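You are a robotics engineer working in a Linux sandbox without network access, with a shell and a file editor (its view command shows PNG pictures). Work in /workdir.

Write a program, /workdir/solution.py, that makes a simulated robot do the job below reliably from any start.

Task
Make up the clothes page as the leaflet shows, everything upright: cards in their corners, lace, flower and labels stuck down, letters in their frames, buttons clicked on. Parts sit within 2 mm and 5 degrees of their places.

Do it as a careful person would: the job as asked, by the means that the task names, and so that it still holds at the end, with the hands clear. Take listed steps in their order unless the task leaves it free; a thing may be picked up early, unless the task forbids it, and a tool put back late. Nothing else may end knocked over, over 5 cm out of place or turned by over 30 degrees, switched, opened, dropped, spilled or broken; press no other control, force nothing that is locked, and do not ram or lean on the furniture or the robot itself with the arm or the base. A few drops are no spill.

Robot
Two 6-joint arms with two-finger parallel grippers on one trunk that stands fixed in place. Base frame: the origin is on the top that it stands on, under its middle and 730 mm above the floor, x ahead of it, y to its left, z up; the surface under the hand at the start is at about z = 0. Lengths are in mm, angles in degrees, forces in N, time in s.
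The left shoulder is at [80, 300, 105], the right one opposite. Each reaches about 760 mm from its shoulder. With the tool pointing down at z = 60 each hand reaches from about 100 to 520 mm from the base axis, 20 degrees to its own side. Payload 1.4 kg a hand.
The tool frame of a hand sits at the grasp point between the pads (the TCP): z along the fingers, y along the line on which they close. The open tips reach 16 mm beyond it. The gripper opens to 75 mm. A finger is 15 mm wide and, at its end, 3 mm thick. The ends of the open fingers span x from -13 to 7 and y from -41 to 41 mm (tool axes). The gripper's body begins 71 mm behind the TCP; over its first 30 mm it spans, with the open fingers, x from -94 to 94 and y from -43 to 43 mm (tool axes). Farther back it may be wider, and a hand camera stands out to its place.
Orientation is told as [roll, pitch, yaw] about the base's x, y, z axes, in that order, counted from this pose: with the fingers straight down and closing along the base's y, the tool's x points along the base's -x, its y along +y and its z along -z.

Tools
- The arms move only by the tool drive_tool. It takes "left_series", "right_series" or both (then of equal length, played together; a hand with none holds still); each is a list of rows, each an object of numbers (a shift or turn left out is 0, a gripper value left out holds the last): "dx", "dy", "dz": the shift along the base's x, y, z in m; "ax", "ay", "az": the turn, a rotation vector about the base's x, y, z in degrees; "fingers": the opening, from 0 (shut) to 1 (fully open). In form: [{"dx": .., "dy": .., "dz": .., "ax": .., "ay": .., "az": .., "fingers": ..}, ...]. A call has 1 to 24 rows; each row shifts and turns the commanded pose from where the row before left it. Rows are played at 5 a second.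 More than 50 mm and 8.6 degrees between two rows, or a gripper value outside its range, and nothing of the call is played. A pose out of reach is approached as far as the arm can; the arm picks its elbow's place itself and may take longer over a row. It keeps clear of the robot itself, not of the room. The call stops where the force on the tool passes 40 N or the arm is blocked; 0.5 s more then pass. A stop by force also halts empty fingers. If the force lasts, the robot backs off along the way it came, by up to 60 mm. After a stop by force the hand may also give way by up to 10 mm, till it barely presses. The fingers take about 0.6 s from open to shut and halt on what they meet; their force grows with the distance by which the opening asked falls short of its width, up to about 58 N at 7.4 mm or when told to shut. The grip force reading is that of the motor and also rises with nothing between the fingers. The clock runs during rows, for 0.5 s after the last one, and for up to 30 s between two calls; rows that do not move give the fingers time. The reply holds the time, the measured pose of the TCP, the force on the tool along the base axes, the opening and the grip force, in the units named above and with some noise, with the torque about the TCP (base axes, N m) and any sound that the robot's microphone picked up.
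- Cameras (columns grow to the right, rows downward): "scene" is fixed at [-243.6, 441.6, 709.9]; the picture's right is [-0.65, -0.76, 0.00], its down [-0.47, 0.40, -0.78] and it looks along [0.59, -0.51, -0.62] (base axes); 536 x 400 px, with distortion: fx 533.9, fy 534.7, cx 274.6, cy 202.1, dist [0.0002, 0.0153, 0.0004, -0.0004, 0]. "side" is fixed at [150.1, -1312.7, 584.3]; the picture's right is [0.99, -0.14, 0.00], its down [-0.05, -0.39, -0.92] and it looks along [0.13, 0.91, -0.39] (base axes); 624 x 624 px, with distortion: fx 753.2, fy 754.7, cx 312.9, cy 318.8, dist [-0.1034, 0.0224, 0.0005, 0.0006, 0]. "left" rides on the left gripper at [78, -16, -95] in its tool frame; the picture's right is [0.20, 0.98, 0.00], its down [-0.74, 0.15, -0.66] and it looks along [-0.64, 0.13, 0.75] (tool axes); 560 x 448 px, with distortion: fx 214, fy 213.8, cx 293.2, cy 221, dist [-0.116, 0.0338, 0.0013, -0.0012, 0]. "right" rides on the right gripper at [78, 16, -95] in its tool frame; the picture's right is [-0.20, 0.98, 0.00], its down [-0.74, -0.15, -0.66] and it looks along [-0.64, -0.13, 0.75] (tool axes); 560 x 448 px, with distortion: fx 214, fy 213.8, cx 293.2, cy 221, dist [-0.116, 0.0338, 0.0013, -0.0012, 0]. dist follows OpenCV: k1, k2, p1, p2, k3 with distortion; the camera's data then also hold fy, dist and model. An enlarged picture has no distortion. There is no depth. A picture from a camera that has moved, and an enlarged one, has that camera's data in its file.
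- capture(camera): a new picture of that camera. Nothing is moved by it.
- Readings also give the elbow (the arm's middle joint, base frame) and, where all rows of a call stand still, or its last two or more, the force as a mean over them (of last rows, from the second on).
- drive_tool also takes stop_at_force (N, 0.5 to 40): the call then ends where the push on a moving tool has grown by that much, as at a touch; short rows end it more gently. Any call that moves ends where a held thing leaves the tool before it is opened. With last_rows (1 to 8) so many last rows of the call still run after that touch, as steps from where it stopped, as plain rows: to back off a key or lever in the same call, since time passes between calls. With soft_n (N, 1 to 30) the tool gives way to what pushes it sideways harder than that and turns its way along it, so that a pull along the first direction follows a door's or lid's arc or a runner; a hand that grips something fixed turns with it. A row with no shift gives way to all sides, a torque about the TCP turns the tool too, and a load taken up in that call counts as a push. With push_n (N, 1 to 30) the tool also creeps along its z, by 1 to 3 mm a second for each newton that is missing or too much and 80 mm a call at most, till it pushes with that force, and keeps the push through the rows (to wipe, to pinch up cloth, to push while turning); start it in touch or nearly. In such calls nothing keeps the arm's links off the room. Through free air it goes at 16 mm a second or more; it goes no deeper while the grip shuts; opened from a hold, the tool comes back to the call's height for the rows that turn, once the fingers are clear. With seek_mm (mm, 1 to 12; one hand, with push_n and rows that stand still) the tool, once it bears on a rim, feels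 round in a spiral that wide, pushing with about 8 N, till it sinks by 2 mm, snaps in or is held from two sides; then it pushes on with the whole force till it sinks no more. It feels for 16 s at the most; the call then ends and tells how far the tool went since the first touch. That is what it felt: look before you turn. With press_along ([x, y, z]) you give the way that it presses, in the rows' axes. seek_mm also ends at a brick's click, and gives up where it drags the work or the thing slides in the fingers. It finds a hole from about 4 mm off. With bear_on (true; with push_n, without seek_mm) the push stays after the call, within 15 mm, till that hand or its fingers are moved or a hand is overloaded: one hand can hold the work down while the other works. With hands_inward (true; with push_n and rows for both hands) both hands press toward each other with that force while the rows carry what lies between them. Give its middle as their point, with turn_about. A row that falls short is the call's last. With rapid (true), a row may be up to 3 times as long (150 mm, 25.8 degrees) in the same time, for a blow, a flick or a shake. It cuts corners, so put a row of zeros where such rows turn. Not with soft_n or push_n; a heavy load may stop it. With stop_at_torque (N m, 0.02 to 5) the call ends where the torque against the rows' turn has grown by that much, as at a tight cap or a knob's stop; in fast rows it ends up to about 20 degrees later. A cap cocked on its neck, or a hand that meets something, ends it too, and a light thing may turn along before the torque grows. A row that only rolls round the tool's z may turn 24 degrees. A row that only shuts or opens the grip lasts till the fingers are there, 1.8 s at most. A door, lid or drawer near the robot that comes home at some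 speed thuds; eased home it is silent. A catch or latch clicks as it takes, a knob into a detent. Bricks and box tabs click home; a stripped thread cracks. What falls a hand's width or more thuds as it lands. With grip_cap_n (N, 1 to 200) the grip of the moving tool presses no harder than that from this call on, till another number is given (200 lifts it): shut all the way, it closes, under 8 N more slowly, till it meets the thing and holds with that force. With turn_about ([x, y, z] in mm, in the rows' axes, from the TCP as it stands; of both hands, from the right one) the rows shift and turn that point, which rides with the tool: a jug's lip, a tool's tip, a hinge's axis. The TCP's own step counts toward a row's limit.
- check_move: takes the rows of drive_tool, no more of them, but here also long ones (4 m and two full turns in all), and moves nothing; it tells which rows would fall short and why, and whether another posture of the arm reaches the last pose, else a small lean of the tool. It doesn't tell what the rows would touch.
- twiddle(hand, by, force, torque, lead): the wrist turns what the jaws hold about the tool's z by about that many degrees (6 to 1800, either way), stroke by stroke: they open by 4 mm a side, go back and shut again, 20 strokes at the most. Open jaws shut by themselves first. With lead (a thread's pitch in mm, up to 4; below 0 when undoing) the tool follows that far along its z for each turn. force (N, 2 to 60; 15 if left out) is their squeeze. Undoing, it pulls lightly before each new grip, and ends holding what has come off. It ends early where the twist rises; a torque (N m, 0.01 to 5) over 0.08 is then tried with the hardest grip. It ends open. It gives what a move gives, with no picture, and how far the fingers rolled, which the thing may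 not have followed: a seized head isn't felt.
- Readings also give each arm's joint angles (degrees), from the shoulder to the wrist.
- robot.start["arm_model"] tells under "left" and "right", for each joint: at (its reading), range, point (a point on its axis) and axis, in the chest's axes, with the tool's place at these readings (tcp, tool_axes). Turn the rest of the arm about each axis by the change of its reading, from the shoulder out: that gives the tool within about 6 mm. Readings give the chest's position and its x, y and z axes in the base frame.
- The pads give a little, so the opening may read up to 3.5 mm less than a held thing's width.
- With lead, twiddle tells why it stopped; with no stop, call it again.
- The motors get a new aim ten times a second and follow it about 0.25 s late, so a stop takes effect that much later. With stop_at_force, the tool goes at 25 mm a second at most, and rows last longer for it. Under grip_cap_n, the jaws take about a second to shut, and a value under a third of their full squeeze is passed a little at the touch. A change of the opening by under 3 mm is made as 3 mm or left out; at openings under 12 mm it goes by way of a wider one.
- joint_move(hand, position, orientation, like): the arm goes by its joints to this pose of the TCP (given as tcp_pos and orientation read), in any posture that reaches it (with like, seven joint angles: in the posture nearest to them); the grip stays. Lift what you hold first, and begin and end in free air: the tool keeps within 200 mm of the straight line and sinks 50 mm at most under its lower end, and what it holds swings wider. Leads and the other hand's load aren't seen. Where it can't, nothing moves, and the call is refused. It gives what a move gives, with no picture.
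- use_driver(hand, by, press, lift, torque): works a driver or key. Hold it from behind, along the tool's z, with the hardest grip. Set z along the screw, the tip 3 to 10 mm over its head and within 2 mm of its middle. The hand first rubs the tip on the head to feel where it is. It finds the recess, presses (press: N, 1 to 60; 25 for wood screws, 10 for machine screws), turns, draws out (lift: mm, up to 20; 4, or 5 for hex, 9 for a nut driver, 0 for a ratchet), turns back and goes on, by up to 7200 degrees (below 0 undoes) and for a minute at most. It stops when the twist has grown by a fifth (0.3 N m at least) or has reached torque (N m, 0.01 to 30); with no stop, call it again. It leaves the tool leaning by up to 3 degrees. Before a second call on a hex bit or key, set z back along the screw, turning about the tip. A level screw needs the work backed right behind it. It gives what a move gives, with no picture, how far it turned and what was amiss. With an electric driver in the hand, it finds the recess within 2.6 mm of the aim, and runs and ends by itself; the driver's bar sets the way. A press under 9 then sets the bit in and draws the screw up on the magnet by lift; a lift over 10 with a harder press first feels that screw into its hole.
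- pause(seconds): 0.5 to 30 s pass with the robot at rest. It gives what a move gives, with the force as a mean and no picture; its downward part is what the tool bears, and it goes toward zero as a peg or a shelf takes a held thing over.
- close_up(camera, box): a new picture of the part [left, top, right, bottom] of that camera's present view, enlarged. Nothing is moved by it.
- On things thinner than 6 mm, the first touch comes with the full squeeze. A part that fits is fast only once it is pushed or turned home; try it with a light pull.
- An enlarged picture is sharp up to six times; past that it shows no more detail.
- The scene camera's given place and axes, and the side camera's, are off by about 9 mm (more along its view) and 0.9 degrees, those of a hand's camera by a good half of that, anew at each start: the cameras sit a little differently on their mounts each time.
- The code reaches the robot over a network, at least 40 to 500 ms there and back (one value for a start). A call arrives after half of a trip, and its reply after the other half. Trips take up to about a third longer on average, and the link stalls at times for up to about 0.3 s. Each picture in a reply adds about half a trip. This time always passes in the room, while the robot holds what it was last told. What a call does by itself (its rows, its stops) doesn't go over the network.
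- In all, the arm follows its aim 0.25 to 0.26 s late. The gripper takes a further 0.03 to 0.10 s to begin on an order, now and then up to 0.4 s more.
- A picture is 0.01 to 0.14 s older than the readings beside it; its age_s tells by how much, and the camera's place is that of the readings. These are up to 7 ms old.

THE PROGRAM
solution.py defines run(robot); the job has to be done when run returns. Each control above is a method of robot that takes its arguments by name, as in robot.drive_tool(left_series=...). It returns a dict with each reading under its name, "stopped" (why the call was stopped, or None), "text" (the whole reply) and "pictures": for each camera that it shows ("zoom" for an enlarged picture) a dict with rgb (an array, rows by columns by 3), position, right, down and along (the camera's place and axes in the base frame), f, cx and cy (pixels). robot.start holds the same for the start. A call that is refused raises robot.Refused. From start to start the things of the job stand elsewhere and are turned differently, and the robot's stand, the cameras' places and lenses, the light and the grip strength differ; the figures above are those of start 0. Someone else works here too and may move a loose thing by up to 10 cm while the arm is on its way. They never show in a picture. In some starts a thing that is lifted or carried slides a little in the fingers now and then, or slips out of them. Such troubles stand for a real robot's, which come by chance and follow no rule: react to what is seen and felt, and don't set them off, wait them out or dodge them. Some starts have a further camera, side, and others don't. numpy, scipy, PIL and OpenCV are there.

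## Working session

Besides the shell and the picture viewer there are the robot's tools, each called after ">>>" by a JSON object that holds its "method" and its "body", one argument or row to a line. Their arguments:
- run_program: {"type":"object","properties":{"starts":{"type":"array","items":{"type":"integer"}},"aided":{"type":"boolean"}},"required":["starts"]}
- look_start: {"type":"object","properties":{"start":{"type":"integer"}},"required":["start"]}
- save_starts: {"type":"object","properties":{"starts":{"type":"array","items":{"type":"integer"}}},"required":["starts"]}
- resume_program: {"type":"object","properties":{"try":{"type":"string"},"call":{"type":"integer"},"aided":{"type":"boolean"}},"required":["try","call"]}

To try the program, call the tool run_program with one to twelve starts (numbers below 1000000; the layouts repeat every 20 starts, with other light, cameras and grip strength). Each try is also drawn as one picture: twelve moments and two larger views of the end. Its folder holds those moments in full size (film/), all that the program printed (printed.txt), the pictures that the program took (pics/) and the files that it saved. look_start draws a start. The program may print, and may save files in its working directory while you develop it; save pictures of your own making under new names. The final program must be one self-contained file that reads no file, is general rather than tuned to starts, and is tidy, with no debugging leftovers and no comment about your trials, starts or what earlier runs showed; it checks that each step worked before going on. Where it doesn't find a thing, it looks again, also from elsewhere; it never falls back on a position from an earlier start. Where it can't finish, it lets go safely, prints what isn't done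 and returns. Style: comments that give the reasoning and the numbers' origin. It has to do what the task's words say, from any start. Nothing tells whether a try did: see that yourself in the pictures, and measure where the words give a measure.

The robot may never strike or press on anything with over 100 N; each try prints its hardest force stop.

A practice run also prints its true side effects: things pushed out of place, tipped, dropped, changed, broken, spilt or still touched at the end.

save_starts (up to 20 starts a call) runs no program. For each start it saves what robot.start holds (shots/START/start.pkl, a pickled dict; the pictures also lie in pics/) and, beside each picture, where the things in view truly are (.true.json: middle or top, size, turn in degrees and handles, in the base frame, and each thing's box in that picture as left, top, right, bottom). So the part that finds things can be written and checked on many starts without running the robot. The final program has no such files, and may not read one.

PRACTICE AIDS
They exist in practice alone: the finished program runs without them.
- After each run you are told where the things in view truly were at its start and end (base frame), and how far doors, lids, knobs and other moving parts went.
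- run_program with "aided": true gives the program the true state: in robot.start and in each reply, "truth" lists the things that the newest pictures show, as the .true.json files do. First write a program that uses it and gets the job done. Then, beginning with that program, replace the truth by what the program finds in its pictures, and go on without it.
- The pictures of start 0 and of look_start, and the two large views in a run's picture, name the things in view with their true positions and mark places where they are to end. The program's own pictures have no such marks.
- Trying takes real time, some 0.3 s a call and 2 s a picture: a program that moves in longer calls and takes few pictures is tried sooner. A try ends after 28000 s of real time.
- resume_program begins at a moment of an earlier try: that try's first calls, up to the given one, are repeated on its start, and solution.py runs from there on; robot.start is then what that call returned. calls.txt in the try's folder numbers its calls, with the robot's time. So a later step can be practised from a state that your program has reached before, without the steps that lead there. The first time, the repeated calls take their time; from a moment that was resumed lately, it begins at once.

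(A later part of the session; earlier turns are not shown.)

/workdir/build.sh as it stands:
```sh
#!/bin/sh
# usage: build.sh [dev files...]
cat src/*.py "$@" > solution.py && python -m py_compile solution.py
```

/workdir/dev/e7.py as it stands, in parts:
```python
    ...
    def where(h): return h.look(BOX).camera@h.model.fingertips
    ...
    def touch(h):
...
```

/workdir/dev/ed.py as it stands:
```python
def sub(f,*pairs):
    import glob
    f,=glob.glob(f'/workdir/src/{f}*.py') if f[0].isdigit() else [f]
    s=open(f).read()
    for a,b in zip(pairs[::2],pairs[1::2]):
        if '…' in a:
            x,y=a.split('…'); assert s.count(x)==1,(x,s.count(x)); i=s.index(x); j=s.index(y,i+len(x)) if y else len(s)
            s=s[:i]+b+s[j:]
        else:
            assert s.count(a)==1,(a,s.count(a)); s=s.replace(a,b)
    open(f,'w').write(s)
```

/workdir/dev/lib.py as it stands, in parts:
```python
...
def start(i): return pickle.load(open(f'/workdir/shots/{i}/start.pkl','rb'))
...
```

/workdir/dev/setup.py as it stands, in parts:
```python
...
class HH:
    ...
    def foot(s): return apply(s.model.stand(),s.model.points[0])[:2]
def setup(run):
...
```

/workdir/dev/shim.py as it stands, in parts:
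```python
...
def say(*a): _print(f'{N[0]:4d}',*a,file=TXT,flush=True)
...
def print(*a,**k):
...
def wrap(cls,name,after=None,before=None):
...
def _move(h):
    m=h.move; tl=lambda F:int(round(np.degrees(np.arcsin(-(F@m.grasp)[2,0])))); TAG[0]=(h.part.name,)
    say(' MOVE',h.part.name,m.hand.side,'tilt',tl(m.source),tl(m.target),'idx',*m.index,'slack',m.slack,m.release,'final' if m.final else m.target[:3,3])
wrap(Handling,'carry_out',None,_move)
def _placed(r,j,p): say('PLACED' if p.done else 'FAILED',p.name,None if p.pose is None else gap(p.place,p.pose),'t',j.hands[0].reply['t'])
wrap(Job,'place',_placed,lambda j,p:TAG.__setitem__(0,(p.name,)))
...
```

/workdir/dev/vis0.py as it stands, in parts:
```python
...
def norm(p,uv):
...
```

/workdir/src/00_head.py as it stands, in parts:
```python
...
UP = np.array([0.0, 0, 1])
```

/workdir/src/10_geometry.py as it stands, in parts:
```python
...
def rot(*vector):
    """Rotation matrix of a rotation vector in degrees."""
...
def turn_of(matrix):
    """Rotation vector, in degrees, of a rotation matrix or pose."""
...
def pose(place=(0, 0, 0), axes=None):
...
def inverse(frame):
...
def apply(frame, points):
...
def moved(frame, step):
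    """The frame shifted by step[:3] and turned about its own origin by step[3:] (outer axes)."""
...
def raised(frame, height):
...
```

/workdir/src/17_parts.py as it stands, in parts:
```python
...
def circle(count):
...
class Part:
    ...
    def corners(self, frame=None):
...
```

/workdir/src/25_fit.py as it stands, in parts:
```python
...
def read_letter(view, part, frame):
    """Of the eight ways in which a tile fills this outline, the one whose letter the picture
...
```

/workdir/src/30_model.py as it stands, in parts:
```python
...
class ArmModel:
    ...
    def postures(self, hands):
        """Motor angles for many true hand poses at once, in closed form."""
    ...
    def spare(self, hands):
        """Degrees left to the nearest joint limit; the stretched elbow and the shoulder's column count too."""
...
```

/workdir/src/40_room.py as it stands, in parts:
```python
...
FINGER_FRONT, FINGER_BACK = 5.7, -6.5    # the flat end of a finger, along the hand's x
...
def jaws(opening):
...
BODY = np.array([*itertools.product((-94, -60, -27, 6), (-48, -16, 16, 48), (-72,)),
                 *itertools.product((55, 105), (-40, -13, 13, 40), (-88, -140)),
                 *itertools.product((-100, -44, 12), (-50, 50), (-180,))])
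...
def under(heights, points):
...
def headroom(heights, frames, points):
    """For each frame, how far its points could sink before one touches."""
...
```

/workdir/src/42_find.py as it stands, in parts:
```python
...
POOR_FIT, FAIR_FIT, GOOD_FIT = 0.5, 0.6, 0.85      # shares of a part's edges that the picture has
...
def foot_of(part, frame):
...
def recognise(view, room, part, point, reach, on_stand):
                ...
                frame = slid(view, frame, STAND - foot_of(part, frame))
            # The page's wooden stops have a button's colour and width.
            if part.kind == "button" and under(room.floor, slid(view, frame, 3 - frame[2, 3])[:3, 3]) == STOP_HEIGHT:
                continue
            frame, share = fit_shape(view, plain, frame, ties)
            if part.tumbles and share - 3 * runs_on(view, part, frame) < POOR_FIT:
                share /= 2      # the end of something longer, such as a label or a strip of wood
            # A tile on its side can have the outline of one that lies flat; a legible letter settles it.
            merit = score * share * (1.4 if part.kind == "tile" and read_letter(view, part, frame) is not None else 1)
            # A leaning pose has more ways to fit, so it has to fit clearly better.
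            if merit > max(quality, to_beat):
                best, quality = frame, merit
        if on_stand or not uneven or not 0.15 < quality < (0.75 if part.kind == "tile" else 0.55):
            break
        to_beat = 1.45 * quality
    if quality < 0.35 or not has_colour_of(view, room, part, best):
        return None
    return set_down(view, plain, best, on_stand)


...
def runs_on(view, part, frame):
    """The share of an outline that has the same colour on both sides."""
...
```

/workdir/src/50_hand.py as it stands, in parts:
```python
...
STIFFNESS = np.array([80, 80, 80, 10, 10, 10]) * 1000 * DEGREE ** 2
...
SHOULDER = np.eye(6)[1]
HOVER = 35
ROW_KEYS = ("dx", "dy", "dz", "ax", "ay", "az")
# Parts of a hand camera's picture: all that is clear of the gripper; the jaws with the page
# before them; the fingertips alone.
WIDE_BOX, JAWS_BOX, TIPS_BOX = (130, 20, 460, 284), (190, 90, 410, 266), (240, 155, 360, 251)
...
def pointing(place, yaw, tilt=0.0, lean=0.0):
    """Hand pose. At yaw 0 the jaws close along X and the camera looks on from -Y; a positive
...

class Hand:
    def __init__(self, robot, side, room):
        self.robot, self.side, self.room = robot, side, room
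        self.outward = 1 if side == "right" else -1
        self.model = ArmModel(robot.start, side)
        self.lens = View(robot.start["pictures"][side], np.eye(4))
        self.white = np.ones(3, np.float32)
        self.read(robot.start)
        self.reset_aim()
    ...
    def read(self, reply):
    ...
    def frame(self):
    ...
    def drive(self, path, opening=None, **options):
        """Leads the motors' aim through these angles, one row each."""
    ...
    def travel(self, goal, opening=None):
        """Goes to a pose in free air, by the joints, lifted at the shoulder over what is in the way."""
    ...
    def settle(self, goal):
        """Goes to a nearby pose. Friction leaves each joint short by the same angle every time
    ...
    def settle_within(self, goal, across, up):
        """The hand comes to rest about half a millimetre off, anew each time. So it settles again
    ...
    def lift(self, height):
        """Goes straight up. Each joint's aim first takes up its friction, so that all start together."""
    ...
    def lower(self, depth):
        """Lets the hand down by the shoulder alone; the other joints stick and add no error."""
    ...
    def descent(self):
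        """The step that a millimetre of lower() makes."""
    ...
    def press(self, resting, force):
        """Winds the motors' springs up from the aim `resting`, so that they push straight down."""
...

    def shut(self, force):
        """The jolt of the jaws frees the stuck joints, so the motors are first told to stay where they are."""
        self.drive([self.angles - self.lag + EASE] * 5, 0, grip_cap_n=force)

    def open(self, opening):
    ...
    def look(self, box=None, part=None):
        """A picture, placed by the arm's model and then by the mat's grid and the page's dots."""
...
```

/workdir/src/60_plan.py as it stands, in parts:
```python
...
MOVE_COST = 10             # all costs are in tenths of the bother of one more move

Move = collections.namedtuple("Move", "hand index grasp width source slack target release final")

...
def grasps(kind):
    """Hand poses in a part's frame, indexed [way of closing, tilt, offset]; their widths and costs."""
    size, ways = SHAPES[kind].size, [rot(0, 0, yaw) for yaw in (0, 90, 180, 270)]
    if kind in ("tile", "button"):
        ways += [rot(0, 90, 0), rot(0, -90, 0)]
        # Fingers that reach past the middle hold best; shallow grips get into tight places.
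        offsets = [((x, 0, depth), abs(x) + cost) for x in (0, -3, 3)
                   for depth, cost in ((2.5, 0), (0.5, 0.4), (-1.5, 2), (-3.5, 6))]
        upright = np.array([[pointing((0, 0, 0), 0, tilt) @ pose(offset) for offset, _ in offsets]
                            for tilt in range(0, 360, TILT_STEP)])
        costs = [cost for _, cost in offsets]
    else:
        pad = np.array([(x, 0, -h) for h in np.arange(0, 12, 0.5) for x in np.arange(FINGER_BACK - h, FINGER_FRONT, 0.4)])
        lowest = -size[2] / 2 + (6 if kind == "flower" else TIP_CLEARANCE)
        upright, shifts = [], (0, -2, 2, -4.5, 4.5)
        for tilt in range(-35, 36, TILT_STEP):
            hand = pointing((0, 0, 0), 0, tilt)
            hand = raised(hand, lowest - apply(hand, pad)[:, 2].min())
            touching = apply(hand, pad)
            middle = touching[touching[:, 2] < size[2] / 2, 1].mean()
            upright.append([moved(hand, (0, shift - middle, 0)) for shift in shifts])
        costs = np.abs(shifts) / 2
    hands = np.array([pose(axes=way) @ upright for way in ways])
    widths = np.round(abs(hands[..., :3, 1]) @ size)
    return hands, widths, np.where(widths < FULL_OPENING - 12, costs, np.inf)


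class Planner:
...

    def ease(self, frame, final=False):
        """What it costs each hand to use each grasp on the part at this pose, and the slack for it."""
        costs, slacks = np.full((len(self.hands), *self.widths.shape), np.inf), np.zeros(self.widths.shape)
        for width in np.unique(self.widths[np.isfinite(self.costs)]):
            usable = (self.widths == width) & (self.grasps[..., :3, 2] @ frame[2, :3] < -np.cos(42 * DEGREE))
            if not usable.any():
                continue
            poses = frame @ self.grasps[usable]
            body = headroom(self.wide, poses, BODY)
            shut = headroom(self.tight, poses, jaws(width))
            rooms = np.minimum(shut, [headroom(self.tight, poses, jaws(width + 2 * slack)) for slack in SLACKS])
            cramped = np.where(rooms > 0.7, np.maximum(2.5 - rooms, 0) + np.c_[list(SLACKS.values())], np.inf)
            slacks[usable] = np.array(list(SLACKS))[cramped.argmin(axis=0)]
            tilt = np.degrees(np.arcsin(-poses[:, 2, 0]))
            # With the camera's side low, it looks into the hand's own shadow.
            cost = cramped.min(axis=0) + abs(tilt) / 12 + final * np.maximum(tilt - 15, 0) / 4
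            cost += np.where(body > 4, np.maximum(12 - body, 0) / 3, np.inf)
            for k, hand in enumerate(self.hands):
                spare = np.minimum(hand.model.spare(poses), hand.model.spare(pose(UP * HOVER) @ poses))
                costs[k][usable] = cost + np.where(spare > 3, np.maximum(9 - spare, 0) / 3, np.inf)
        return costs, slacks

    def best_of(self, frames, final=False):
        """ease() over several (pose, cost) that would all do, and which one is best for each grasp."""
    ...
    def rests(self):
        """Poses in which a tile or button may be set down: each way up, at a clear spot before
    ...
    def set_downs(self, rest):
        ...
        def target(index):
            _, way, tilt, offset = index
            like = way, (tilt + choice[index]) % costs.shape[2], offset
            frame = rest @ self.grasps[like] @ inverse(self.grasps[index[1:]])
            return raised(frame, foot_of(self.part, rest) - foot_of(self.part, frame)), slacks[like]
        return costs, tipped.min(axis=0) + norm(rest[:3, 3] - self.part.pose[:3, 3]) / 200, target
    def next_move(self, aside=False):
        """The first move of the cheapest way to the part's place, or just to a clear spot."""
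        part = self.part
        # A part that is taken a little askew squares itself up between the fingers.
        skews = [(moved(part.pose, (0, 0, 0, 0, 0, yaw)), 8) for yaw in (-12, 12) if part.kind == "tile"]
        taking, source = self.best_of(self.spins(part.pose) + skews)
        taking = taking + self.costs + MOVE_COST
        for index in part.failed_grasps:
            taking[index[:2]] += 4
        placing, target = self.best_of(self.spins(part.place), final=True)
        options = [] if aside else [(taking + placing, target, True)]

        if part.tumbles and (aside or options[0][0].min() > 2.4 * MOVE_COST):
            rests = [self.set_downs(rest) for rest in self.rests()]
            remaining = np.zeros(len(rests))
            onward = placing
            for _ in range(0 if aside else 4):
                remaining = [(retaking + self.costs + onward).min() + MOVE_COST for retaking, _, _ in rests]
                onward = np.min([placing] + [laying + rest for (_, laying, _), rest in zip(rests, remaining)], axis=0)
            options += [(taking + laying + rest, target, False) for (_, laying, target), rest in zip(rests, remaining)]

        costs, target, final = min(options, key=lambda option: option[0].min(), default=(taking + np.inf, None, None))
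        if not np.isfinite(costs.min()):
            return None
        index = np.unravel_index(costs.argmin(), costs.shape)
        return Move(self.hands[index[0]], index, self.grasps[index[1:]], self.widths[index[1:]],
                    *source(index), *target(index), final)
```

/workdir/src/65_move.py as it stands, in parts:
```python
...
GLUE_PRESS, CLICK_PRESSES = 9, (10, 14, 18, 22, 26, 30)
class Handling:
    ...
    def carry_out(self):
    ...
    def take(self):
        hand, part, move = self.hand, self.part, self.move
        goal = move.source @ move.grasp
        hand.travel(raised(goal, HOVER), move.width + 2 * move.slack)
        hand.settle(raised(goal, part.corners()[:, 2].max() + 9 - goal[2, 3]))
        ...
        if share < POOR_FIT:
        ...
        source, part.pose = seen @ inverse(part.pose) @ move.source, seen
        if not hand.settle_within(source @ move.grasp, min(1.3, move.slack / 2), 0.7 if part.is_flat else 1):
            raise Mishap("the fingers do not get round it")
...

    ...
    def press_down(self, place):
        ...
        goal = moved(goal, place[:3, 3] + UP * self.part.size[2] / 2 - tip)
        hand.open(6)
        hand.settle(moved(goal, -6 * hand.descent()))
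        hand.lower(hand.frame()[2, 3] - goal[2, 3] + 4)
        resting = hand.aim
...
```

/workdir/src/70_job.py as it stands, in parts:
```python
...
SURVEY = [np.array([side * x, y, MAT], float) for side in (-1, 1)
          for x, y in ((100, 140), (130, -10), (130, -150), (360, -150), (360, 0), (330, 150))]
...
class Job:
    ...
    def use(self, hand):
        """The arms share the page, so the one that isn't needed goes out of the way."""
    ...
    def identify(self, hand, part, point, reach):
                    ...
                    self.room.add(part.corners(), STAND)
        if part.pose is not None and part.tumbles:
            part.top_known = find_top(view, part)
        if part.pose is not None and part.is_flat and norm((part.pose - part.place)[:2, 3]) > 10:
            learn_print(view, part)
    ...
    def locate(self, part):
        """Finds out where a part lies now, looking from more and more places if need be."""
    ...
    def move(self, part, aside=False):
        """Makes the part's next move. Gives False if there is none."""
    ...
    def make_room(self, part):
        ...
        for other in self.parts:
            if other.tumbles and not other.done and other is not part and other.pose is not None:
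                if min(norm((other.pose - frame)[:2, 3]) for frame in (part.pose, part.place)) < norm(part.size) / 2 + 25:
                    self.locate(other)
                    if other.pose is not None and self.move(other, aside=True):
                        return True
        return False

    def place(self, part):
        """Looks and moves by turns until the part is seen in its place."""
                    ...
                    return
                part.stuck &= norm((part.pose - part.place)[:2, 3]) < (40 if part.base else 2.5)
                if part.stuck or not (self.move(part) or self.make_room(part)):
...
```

```bash
cd /workdir && python - <<'E'
exec(open('/workdir/dev/ed.py').read())
sub('42','''            if part.tumbles and share - 3 * runs_on…            # A leaning pose''','''            merit = score * share
            if part.kind == "tile" and read_letter(view, part, frame) is not None:
                merit *= 1.4    # a tile on its side can have the outline of one that lies flat
            elif part.tumbles and share - 3 * runs_on(view, part, frame) < (0.68 if part.kind == "tile" else POOR_FIT):
                merit /= 2      # it may be the end of something longer, such as a label or a strip of wood
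''')
sub('60','''for x in (0, -3, 3)
''','''for x in (0, -3 if kind == "tile" else -1.5, 3)
''',
'''Move = collections.namedtuple("Move", "hand index grasp width source slack target release final")''',
'''STRAIGHT = np.eye(4)

# A part's pose, how the hand is turned askew from its grasp there, and what that costs.
Choice = collections.namedtuple("Choice", "frame skew cost", defaults=(STRAIGHT, 0))
Move = collections.namedtuple("Move", "hand index grasp width approach slack target release final")''',
'''    def ease(self, frame, final=False):''','''    def ease(self, frame, skew=STRAIGHT, final=False):''',
'''            poses = frame @ self.grasps[usable]
''','''            poses = frame @ self.grasps[usable] @ skew
''',
'''    def best_of(…    def rests(''','''    def best_of(self, choices, final=False):
        """ease() over several choices that would all do, and which one is best for each grasp."""
        if self.part.kind == "button":      # it is the same however it is turned about its axis
            choices = [choice._replace(frame=choice.frame @ pose(axes=rot(0, 0, spin)))
                       for choice in choices for spin in range(0, 90, 10)]
        costs, slacks = zip(*(self.ease(choice.frame, choice.skew, final) for choice in choices))
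        costs = np.array([cost + choice.cost for cost, choice in zip(costs, choices)])
        best = costs.argmin(axis=0)
        return costs.min(axis=0), lambda index: (choices[best[index]], slacks[best[index]][index[1:]])

    def takings(self, skews):
        """best_of() for taking the part where it lies, straight or askew by one of these turns."""
        costs, source = self.best_of([Choice(self.part.pose, pose(axes=rot(*skew)), norm(skew) / 2)
                                      for skew in [(0, 0, 0), *skews]])
        for index in self.part.failed_grasps:
            costs[index[:2]] += 4
        return costs + self.costs + MOVE_COST, source

''',
'''            return raised(frame, foot_of(self.part, rest) - foot_of(self.part, frame)), slacks[like]''',
'''            return Choice(raised(frame, foot_of(self.part, rest) - foot_of(self.part, frame))), slacks[like]''',
'''        skews = [(moved(part.pose…        if part.tumbles and (aside''','''        skews = [(0, 0, yaw) for yaw in (-12, 12) if part.kind == "tile"]
        taking, source = self.takings(skews)
        placing, target = self.best_of([Choice(part.place)], final=True)
        options = [] if aside else [(taking + placing, source, target, True)]

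''',
'''            options += [(taking + laying + rest…        if not np.isfinite(costs.min()):''','''            # Close to an arm's base the hand has to lean; such a grip will do for moving it elsewhere.
            taking, source = self.takings(skews + [(lean, 0, 0) for lean in (-20, -13, -7, 7, 13, 20)])
            options += [(taking + laying + rest, source, target, False)
                        for (_, laying, target), rest in zip(rests, remaining)]

        costs, source, target, final = min(options, key=lambda option: option[0].min(), default=[taking + np.inf] * 4)
''',
'''        return Move(self.hands[index[0]], index, self.grasps[index[1:]], self.widths[index[1:]],
                    *source(index), *target(index), final)''','''        grasp, (start, slack), (end, release) = self.grasps[index[1:]], source(index), target(index)
        return Move(self.hands[index[0]], index, grasp, self.widths[index[1:]], start.frame, start.skew, slack,
                    end.frame, release, final)''','width approach slack','width source skew slack')
sub('65','''        goal = move.source @ move.grasp
''','''        goal = move.source @ move.grasp @ move.skew
''','hand.settle_within(source @ move.grasp, min','hand.settle_within(source @ move.grasp @ move.skew, min')
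E
cat > /tmp/nb3.py <<'E'
exec(open('/workdir/dev/setup.py').read())
P,room,Hs=setup(sys.argv[1]); b=P[-1]; f=Hs[0].foot(); print(f)
for y in (-144,-150,-158,-166,-175):
    o=[]
    for dx in (-110,-80,-55,-30,0,30,55,80,110):
        b.pose=pose((f[0]+dx,y,-17)); pl=Planner(room,Hs,b); c,src=pl.takings([(l,0,0) for l in (-20,-13,-7,7,13,20)])
        i=np.unravel_index(c.argmin(),c.shape); ch,sl=src(i)
        o.append(f'{c.min()-10:3.0f} {"RL"[i[0]]}l{2*ch.cost:2.0f} o{i[3]:<2d}s{sl:.0f}' if np.isfinite(c.min()) else '      --      ')
    print(y,'|'.join(o))
E
time python /tmp/nb3.py 020_start38
```

```text
[ 230. -269.]
-144   2 Ll 0 o1 s6|  8 Ll13 o2 s6|      --      |      --      |      --      |      --      |      --      |      --      |  7 Rl 0 o6 s4
-150   1 Ll 0 o1 s6|  4 Ll 7 o1 s6| 16 Ll20 o2 s4| 19 Ll13 o2 s2| 22 Ll13 o6 s2| 23 Rl13 o3 s2| 16 Rl 0 o6 s2|  8 Rl 0 o10s6|  1 Rl 0 o0 s6
-158   0 Rl 0 o0 s6|  1 Rl 0 o0 s6|  2 Rl 0 o0 s6|  5 Ll 0 o1 s6| 26 Rl20 o7 s2|  6 Rl 0 o1 s4|  2 Rl 0 o0 s6|  0 Rl 0 o0 s6|  0 Rl 0 o0 s6
-166   0 Rl 0 o0 s6|  1 Rl 0 o0 s6|  4 Ll 0 o1 s6|  4 Ll 0 o1 s6| 19 Rl20 o10s4|  5 Rl 0 o1 s6|  2 Rl 0 o1 s6|  1 Rl 0 o0 s6|  0 Rl 0 o0 s6
-175   0 Rl 0 o0 s6|  1 Rl 0 o0 s6|  4 Ll 0 o1 s6| 12 Ll 7 o6 s6| 20 Rl20 o3 s4|  9 Rl 7 o2 s6|  4 Rl 0 o1 s6|  1 Rl 0 o0 s6|  0 Rl 0 o0 s6
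real	1m14.599s
user	1m14.203s
sys	0m0.100s
```

```bash
cd /workdir; python - <<'E'
exec(open('/workdir/dev/ed.py').read())
s=open('src/60_plan.py').read()
s+='''
    def next_drag(self):
        """If the part is hard to get at: (hand, hand pose, shift) for drawing it to a better spot,
        with the fingertips on its top."""
        part = self.part

        def bother(shift):
            return (self.best_of([Choice(moved(part.pose, shift))])[0] + self.costs).min()
        best, least = None, min(bother(0 * UP), 3 * MOVE_COST) - 0.7 * MOVE_COST
        if least < 0:
            return None
        top = np.r_[part.pose[:2, 3], part.corners()[:, 2].max()]
        poses = np.array([touching(pointing(top, *turns), top)
                          for turns in itertools.product(range(0, 360, 15), range(-30, 31, 10), range(-20, 21, 10))])
        slants = np.degrees(np.arccos(-poses[:, 2, 2]))
        for reach, way in itertools.product((25, 50, 80, 110), np.c_[circle(12), np.zeros(12)]):
            steps = np.linspace(0.1, 1.2, 20)[:, None] * reach * way
            ground = under(self.heights, apply(part.pose, 0.8 * part.shape.corners) + steps[:, None]).max(axis=1)
            if (np.diff(ground) > 0).any() or abs(ground[-8:] - foot_of(part, part.pose)).max() > 5:
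                continue
            cost = bother(reach * way) + reach / 100
            along = np.concatenate([pose(step) @ poses for step in (*steps[::6], UP * HOVER)])
            for hand in self.hands if cost < least else ():
                clear = ((hand.model.spare(along) > 3) & (headroom(self.wide, along, BODY) > 6)
                         & (headroom(self.tight, along, jaws(0)) > 1))
                costs = np.where(clear.reshape(-1, len(poses)).all(axis=0), cost + slants / 20, np.inf)
                if costs.min() < least:
                    best, least = (hand, poses[costs.argmin()], reach * way), costs.min()
        return best
'''
open('src/60_plan.py','w').write(s)
sub('50','''class Hand:''','''def touching(hand, spot):
    """The hand pose shifted so that the lowest part of the shut fingertips is at a spot."""
    tips = apply(hand, [(x, y, 0) for x in (FINGER_FRONT, FINGER_BACK) for y in (-2, 2)])
    return moved(hand, spot - tips[tips[:, 2] < tips[:, 2].min() + 0.5].mean(axis=0))


class Hand:''','''    def shut(self''','''    def touch(self, goal):
        """Sets the fingertips down on something. Gives the aim with which they rest on it."""
        self.settle(moved(goal, -6 * self.descent()))
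        self.lower(self.frame()[2, 3] - goal[2, 3] + 4)
        return self.aim

    def drag(self, start, shift):
        """Draws a thing along under the fingertips, which grip it better than the table does."""
        self.travel(raised(start, HOVER), 0)
        self.look(WIDE_BOX)
        self.press(self.touch(start), DRAG_PRESS)
        path = self.model.postures([moved(inverse(self.drift) @ start, shift * share) for share in np.linspace(0, 1, 18)])
        self.drive([angles - DRAG_PRESS * self.model.hand(angles)[1][2] / STIFFNESS for angles in path])
        self.drive(np.linspace(self.aim, self.angles, 4))
        self.lift(HOVER)

    def shut(self''','''HOVER = 35
''','''HOVER = 35
DRAG_PRESS = 6       # N; the joints' friction takes up to half of it
''')
sub('65','''        goal = pose(place[:3, 3], (place…        hand.press(resting, GLUE_PRESS)
        hand.press(resting, -2)
        hand.lift''','''        hand.open(6)
        resting = hand.touch(touching(place @ self.move.grasp, place[:3, 3] + UP * self.part.size[2] / 2))
''')
sub('70','''        move = Planner(self.room…    def make_room''','''        planner = Planner(self.room, self.hands, part)
        if part.tumbles and (drag := planner.next_drag()):
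            hand, start, shift = drag
            self.use(hand).drag(start, shift)
            part.pose = moved(part.pose, shift)
        elif move := planner.next_move(aside or not part.top_known):
            self.use(move.hand)
            Handling(part, move).carry_out()
        else:
            return False
        return True

''')
s=open('src/60_plan.py').read().replace("touching = apply(hand, pad)\n            middle = touching[touching[:, 2] < size[2] / 2, 1].mean()","placed = apply(hand, pad)\n            middle = placed[placed[:, 2] < size[2] / 2, 1].mean()"); open('src/60_plan.py','w').write(s)
s=open('dev/shim.py').read().replace("wrap(Handling,'carry_out',None,_move)","wrap(Handling,'carry_out',None,_move)\nwrap(Hand,'drag',None,lambda h,s,d: say(' ## DRAG',TAG[0],h.side,s[:3,3],s[:3,2],d))").replace("'slack',m.slack","'skew',turn_of(m.skew)[::2],'slack',m.slack"); open('dev/shim.py','w').write(s)
E
cat > /tmp/nb4.py <<'E'
exec(open('/workdir/dev/setup.py').read())
for s,p in ((38,(187,-174)),(30,(259,-151)),(23,(339,-174)),(38,(230,-144))):
    P,room,Hs=setup(f'020_start{s}'); b=P[-1]; b.pose=pose((*p,-17)); t=time.time(); d=Planner(room,Hs,b).next_drag(); print(d and (d[0].side,d[1][:3,2],d[2]),time.time()-t)
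E
python /tmp/nb4.py
cat > dev/exp21.py <<'E'

def _mk(j):
    for p in j.parts:
        if p.kind=='button' and p.pose is not None and p.pose[1,3]<-140 and p.pose[0,3]>150 and not p.done: j.place(p)
Job.make_up=_mk; Job.look_over=lambda j:0
SURVEY[:]=[SURVEY[8],SURVEY[9]]
E
./build.sh dev/guard.py dev/shim.py dev/exp21.py
```

```text
('right', array([ 0., -0., -1.]), array([-80.,   0.,   0.])) 6.003748178482056
('right', array([ 0.,  0., -1.]), array([110.,   0.,   0.])) 6.2585461139678955
('right', array([-0., -0., -1.]), array([110.,   0.,   0.])) 7.304525852203369
('right', array([-0., -0., -1.]), array([-110.,    0.,    0.])) 6.739783048629761
```

>>> {"method": "run_program", "body": {
  "starts": [38,30,23],
  "aided": true
}}

```text
start 38: the program ran to its end; ended at 245 s after 126 calls; force stops 0; side effects: none; picture: runs/021_start38/film.png
truly, at the start (base frame, mm): outfit card middle [453.0, 135.0, 28.0], turned -90.0 degrees; floral card middle [353.0, 260.0, 28.0], turned -90.0 degrees; style card middle [353.0, 135.0, 28.0], turned -90.0 degrees; brands card middle [453.0, 260.0, 28.0], turned -90.0 degrees; lace trim middle [258.0, 240.0, 27.0], turned -90.0 degrees; peach flower middle [258.0, 125.0, 33.0], turned -90.0 degrees; clothing label middle [338.0, -330.0, 28.0], turned -90.0 degrees; clothing label middle [338.0, -415.0, 28.0], turned -90.0 degrees; clothing label middle [338.0, -245.0, 28.0], turned -90.0 degrees; letter tile middle [334.0, -497.0, 6.0], turned 144.0 degrees; letter tile middle [394.0, -406.0, 24.0], turned -78.0 degrees; letter tile middle [440.0, -456.0, 24.0], turned 159.0 degrees; letter tile middle [497.0, -100.0, 24.0], turned -137.0 degrees; letter tile middle [442.0, -395.0,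 24.0], turned 40.0 degrees; letter tile middle [470.0, -46.0, 24.0], turned -113.0 degrees; letter tile middle [525.0, -347.0, 9.0], turned 40.0 degrees
truly, at the end (base frame, mm): outfit card middle [453.0, 135.0, 28.0], turned -90.0 degrees; floral card middle [353.0, 260.0, 28.0], turned -90.0 degrees; style card middle [353.0, 135.0, 28.0], turned -90.0 degrees; brands card middle [453.0, 260.0, 28.0], turned -90.0 degrees; lace trim middle [258.0, 240.0, 27.0], turned -90.0 degrees; peach flower middle [258.0, 125.0, 33.0], turned -90.0 degrees; clothing label middle [338.0, -330.0, 28.0], turned -90.0 degrees; clothing label middle [338.0, -415.0, 28.0], turned -90.0 degrees; clothing label middle [338.0, -245.0, 28.0], turned -90.0 degrees; letter tile middle [334.0, -497.0, 6.0], turned 144.0 degrees; letter tile middle [394.0, -406.0, 24.0], turned -78.0 degrees; letter tile middle [440.0, -456.0, 24.0], turned 159.0 degrees; letter tile middle [497.0, -100.0, 24.0], turned -137.0 degrees; letter tile middle [442.0, -395.0, 24.0], turned 40.0 degrees; letter tile middle [470.0, -46.0, 24.0], turned -113.0 degrees; letter tile middle [525.0, -347.0, 9.0], turned 40.0 degrees
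Not done: outfit card, floral card, style card, brands card, lace, flower, grey label, red label, black label, letter C, letter L, letter O, letter T, letter H, letter E, letter S, button 1, button 3, button 4
calls 126 cpu 24 wall 335 MB 288

start 30: the program ran to its end; ended at 354 s after 201 calls; force stops 0; side effects: none; picture: runs/021_start30/film.png
truly, at the start (base frame, mm): outfit card middle [453.0, 135.0, 28.0], turned -90.0 degrees; floral card middle [353.0, 260.0, 28.0], turned -90.0 degrees; style card middle [353.0, 135.0, 28.0], turned -90.0 degrees; brands card middle [453.0, 260.0, 28.0], turned -90.0 degrees; lace trim middle [258.0, 240.0, 27.0], turned -90.0 degrees; peach flower middle [258.0, 125.0, 33.0], turned -90.0 degrees; clothing label middle [338.0, -330.0, 28.0], turned -90.0 degrees; clothing label middle [338.0, -415.0, 28.0], turned -90.0 degrees; clothing label middle [338.0, -245.0, 28.0], turned -90.0 degrees; letter tile middle [375.0, -298.0, 24.0], turned 51.0 degrees; letter tile middle [525.0, -445.0, 9.0], turned 91.0 degrees; letter tile middle [540.0, -362.0, 6.0], turned -69.0 degrees; letter tile middle [493.0, -120.0, 24.0], turned -16.0 degrees; letter tile middle [458.0, -366.0, 24.0], turned -61.0 degrees; letter tile middle [481.0, -184.0, 24.0], turned 158.0 degrees; letter tile middle [494.0, -307.0, 24.0], turned 55.0 degrees
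truly, at the end (base frame, mm): outfit card middle [453.0, 135.0, 28.0], turned -90.0 degrees; floral card middle [353.0, 260.0, 28.0], turned -90.0 degrees; style card middle [353.0, 135.0, 28.0], turned -90.0 degrees; brands card middle [453.0, 260.0, 28.0], turned -90.0 degrees; lace trim middle [258.0, 240.0, 27.0], turned -90.0 degrees; peach flower middle [258.0, 125.0, 33.0], turned -90.0 degrees; clothing label middle [338.0, -330.0, 28.0], turned -90.0 degrees; clothing label middle [338.0, -415.0, 28.0], turned -90.0 degrees; clothing label middle [338.0, -245.0, 28.0], turned -90.0 degrees; letter tile middle [375.0, -298.0, 24.0], turned 51.0 degrees; letter tile middle [525.0, -445.0, 9.0], turned 91.0 degrees; letter tile middle [540.0, -362.0, 6.0], turned -69.0 degrees; letter tile middle [493.0, -120.0, 24.0], turned -16.0 degrees; letter tile middle [458.0, -366.0, 24.0], turned -61.0 degrees; letter tile middle [481.0, -184.0, 24.0], turned 158.0 degrees; letter tile middle [494.0, -307.0, 24.0], turned 55.0 degrees
Not done: outfit card, floral card, style card, brands card, lace, flower, grey label, red label, black label, letter C, letter L, letter O, letter T, letter H, letter E, letter S, button 2
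calls 201 cpu 47 wall 504 MB 287

start 23: the program ran to its end; ended at 295 s after 145 calls; force stops 0; side effects: none; picture: runs/021_start23/film.png
truly, at the start (base frame, mm): outfit card middle [453.0, 235.0, 28.0], turned -90.0 degrees; floral card middle [353.0, 360.0, 28.0], turned -90.0 degrees; style card middle [353.0, 235.0, 28.0], turned -90.0 degrees; brands card middle [453.0, 360.0, 28.0], turned -90.0 degrees; lace trim middle [258.0, 340.0, 27.0], turned -90.0 degrees; peach flower middle [258.0, 225.0, 33.0], turned -90.0 degrees; clothing label middle [338.0, -230.0, 28.0], turned -90.0 degrees; clothing label middle [338.0, -315.0, 28.0], turned -90.0 degrees; clothing label middle [338.0, -145.0, 28.0], turned -90.0 degrees; letter tile middle [522.0, -332.0, 9.0], turned -88.0 degrees; letter tile middle [506.0, -261.0, 24.0], turned 63.0 degrees; letter tile middle [328.0, -374.0, 9.0], turned -5.0 degrees; letter tile middle [392.0, -108.0, 24.0], turned -145.0 degrees; letter tile middle [396.0, -225.0, 24.0], turned -41.0 degrees; letter tile middle [465.0, -37.0, 24.0], turned 92.0 degrees; letter tile middle [436.0, -357.0, 24.0], turned 106.0 degrees
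truly, at the end (base frame, mm): outfit card middle [453.0, 235.0, 28.0], turned -90.0 degrees; floral card middle [353.0, 360.0, 28.0], turned -90.0 degrees; style card middle [353.0, 235.0, 28.0], turned -90.0 degrees; brands card middle [453.0, 360.0, 28.0], turned -90.0 degrees; lace trim middle [258.0, 340.0, 27.0], turned -90.0 degrees; peach flower middle [258.0, 225.0, 33.0], turned -90.0 degrees; clothing label middle [338.0, -230.0, 28.0], turned -90.0 degrees; clothing label middle [338.0, -315.0, 28.0], turned -90.0 degrees; clothing label middle [338.0, -145.0, 28.0], turned -90.0 degrees; letter tile middle [522.0, -332.0, 9.0], turned -88.0 degrees; letter tile middle [506.0, -261.0, 24.0], turned 63.0 degrees; letter tile middle [328.0, -374.0, 9.0], turned -5.0 degrees; letter tile middle [392.0, -108.0, 24.0], turned -145.0 degrees; letter tile middle [396.0, -225.0, 24.0], turned -41.0 degrees; letter tile middle [465.0, -37.0, 24.0], turned 92.0 degrees; letter tile middle [436.0, -357.0, 24.0], turned 106.0 degrees
Not done: outfit card, floral card, style card, brands card, lace, flower, grey label, red label, black label, letter C, letter L, letter O, letter T, letter H, letter E, letter S, button 1, button 2
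calls 145 cpu 21 wall 406 MB 284
```

```bash
cd /workdir && for s in 38 30 23; do echo == $s; ./lg 021_start$s 45 400 'track|watch|missing|id l' | head -22 | cut -c1-130; done
```

```text
== 38
 46 cal left 11 [-367.2 -274.2]
 51 id button 1 [288 -73.5 0] 8 -> [285.2 -75.7 1 0 0 -2.8] True d0 b0
 52 id button 2 [183 -177 0] 8 -> [186.6 -174.2 -17 0 0 -3.6] True d0 b0
 53 id button 3 [-42 -106.5 0] 8 -> None False d26 b0
 54 id button 3 [42 -106.5 0] 8 -> None False d32 b0
 60 id button 3 [133.1 -58.7 0] 8 -> [136.6 -61.8 1 0 0 5.3] True d0 b0
 61 id button 2 [186.6 -174.2 -17] 8 -> [187.4 -173.9 -17 0 0 4.1] True d0 b0
 61 ## DRAG ('button 2',) right [188.8 -175.2 -11.3] [0.3 -0.2 -0.9] [-80 0 0]
 65 lower 11.0 F [0.49, -0.11, 3.71] at [192 -181.1 -13]
 66 press 6 F [0.4, -0.26, 9.07] at [191.4 -180.1 -14]
 72 id button 4 [121.4 -173.9 0] 8 -> [119.8 -169.2 -17 0 0 -1.2] True d0 b0
 73 id button 2 [107.4 -173.9 -17] 8 -> None True d0 b0
 75 id button 2 [41.9 -106.4 0] 8 -> None True d18 b0
 76 id button 2 [-4.6 -106.4 0] 8 -> None True d25 b0
 77 id button 2 [107.4 -173.9 -17] 50 -> [120 -169 -17 0 0 -2.9] True d0 b0
 77 ## DRAG ('button 2',) right [126.4 -169 -10.9] [0.2 0 -1] [-110 0 0]
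 81 lower 9.9 F [-0.42, -0.04, 4.51] at [128 -171.4 -12.2]
 82 press 6 F [-0.5, 0.07, 8.61] at [127 -171 -13]
 88 id button 2 [10 -169 -17] 8 -> None True d0 b0
 90 id button 2 [27 -173.5 0] 8 -> [29.2 -168.9 -17 0 0 -4.9] True d0 b0
 90 MOVE button 2 right tilt 0 0 idx 0 0 0 0 skew [0 0] slack 6.0 6.0 final
 95 shut 14.9 51.0
== 30
 46 cal left 11 [-372.2 -266.8]
 51 id button 1 [267 -111 0] 8 -> [264.4 -112.3 1 0 0 3.5] True d0 b0
 52 id button 2 [13.5 -127.5 0] 8 -> [14.5 -127.5 1 0 0 -3.3] True d0 b0
 53 id button 3 [169.5 -175.5 0] 8 -> [172.7 -172 -17 0 0 3.8] True d0 b0
 54 id button 4 [250.5 -156 0] 8 -> [258.4 -151 -17 0 0 3.3] True d0 b0
 60 id button 3 [172.7 -172 -17] 8 -> [173.4 -171.9 -17 0 0 -1.9] True d0 b0
 60 MOVE button 3 right tilt 0 0 idx 0 3 0 0 skew [0 0] slack 6.0 6.0 final
 65 shut 15.0 52.1
 74 lower 12.7 F [-0.65, -0.63, 4.47] at [84.9 -34.9 3.5]
 75 press 3 F [-0.2, -0.49, 7.03] at [85.2 -34.6 3.2]
 76 press -2 F [-0.51, -0.75, 3.02] at [84.5 -34.6 3.6]
 78 press 10 F [-0.34, -0.3, 13.36] at [86.1 -34.4 2.4]
 79 press 14 F [-0.42, -0.28, 17.49] at [86.2 -34.5 2]
 80 text ['heard: snap'] None
 80 press 18 F [-1.02, -0.31, 19.95] at [86.6 -34.6 0.7]
 81 press 0 F [-0.14, -0.04, 3.3] at [85.3 -34.2 2.2]
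 86 id black label [178.5 1.3 0] 14 -> [175 0.6 6 0 0.2 0.2] True d0 b0
 87 id button 3 [86.5 -34.7 3.5] 8 -> [85.9 -34.4 5 0 0 7.5] True d10 b0
 87 PLACED button 3 [-0.1 -0.4 0 0 0 7.5] t 142.4
 90 id button 4 [258.4 -151 -17] 8 -> [259.3 -150.9 -17 0.1 0 -4.7] True d0 b0
 90 ## DRAG ('button 4',) right [259.6 -151.2 -12] [0 0 -1] [110 0 0]
 94 lower 10.9 F [-0.37, 0.42, 4.45] at [259.4 -155 -13.2]
== 23
 46 cal left 11 [-274.5 -265.1]
 50 id grey label [262.5 9 0] 14 -> [259.7 0.5 6 -0.1 0.1 0.1] True d0 b0
 51 id black label [174 1.5 0] 14 -> [174.8 0.7 6 -0.2 0 0] True d0 b0
 52 id button 1 [234 -30 0] 8 -> [232.4 -33 1 0 0 3.2] True d0 b0
 53 id button 2 [150 -118.5 0] 8 -> [149.8 -119.5 1 0 0 3.1] True d0 b0
 54 id button 3 [213 -159 0] 8 -> [216.4 -155.4 -17 0 0 4.4] True d0 b0
 55 id button 4 [-43.5 -105 0] 8 -> None False d13 b0
 56 id button 4 [106.5 -39 0] 8 -> None False d31 b0
 61 id red label [339.5 4.5 0] 14 -> [345 1 6 -0.2 0 0.3] True d0 b25
 62 id button 4 [341 -177 0] 8 -> [339.2 -174.2 -17 0 0 -1.2] True d0 b0
 65 id button 3 [216.4 -155.4 -17] 8 -> [217 -155.3 -17 0 0 -1.9] True d0 b0
 65 MOVE button 3 right tilt 0 0 idx 0 1 0 0 skew [0 0] slack 6.0 6.0 final
 71 shut 14.6 44.0
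 83 lower 13.4 F [-1.08, -1.1, 2.21] at [86.5 -33.8 3.3]
 84 press 3 F [-0.75, -0.62, 6.68] at [86.3 -34 2.8]
 85 press -2 F [0.37, 0.1, 2.59] at [86.7 -33.4 3.6]
 87 press 10 F [-0.2, -0.13, 11.88] at [85.5 -35.1 1.6]
 88 press 14 F [0.05, 0.23, 15.77] at [85.5 -35.1 1]
 89 press 18 F [-0.12, -0.25, 19.61] at [85.1 -35.5 0.4]
 90 text ['heard: snap'] None
 90 press 22 F [-0.66, 0.51, 21.98] at [84.8 -35.5 -0.9]
 91 press 0 F [-0.46, 0.67, 3.44] at [85.9 -34.3 1.9]
```

```bash
cd /workdir; python - <<'E'
exec(open('/workdir/dev/ed.py').read())
sub('70','''        if part.pose is not None and part.tumbles:
            part.top_known''','''        # Buttons are all alike, so one may turn up under two names.
        for twin in self.parts:
            if twin.kind == part.kind == "button" and twin is not part and apart(twin.pose, part.pose) < 10:
                (part if twin.done or twin.stuck else twin).pose = None
        if part.pose is not None and part.tumbles:
            part.top_known''')
open('src/10_geometry.py','a').write('''

def apart(one, other):
    """How far apart two poses are in plan; infinite if one is unknown."""
    return np.inf if one is None or other is None else norm((one - other)[:2, 3])
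''')
sub('70','norm((part.pose - part.place)[:2, 3]) > 10','apart(part.pose, part.place) > 10','norm((part.pose - part.place)[:2, 3]) < (40','apart(part.pose, part.place) < (40',
'''            if other.tumbles and not other.done and other is not part and other.pose is not None:
                if min(norm((other.pose - frame)[:2, 3]) for frame in (part.pose, part.place)) < norm(part.size) / 2 + 25:
                    self.locate(other)
                    if other.pose is not None and self.move(other, aside=True):
                        return True
''','''            near = min(apart(other.pose, part.pose), apart(other.pose, part.place)) < norm(part.size) / 2 + 25
            if near and other.tumbles and not other.done and other is not part:
                self.locate(other)
                if other.pose is not None and self.move(other, aside=True):
                    return True
''')
E
./build.sh dev/guard.py dev/shim.py; df -h /workdir | tail -1; du -sh runs
```

```text
/dev/vda        252G  6.9G   75G   9% /
5.1G	runs
```

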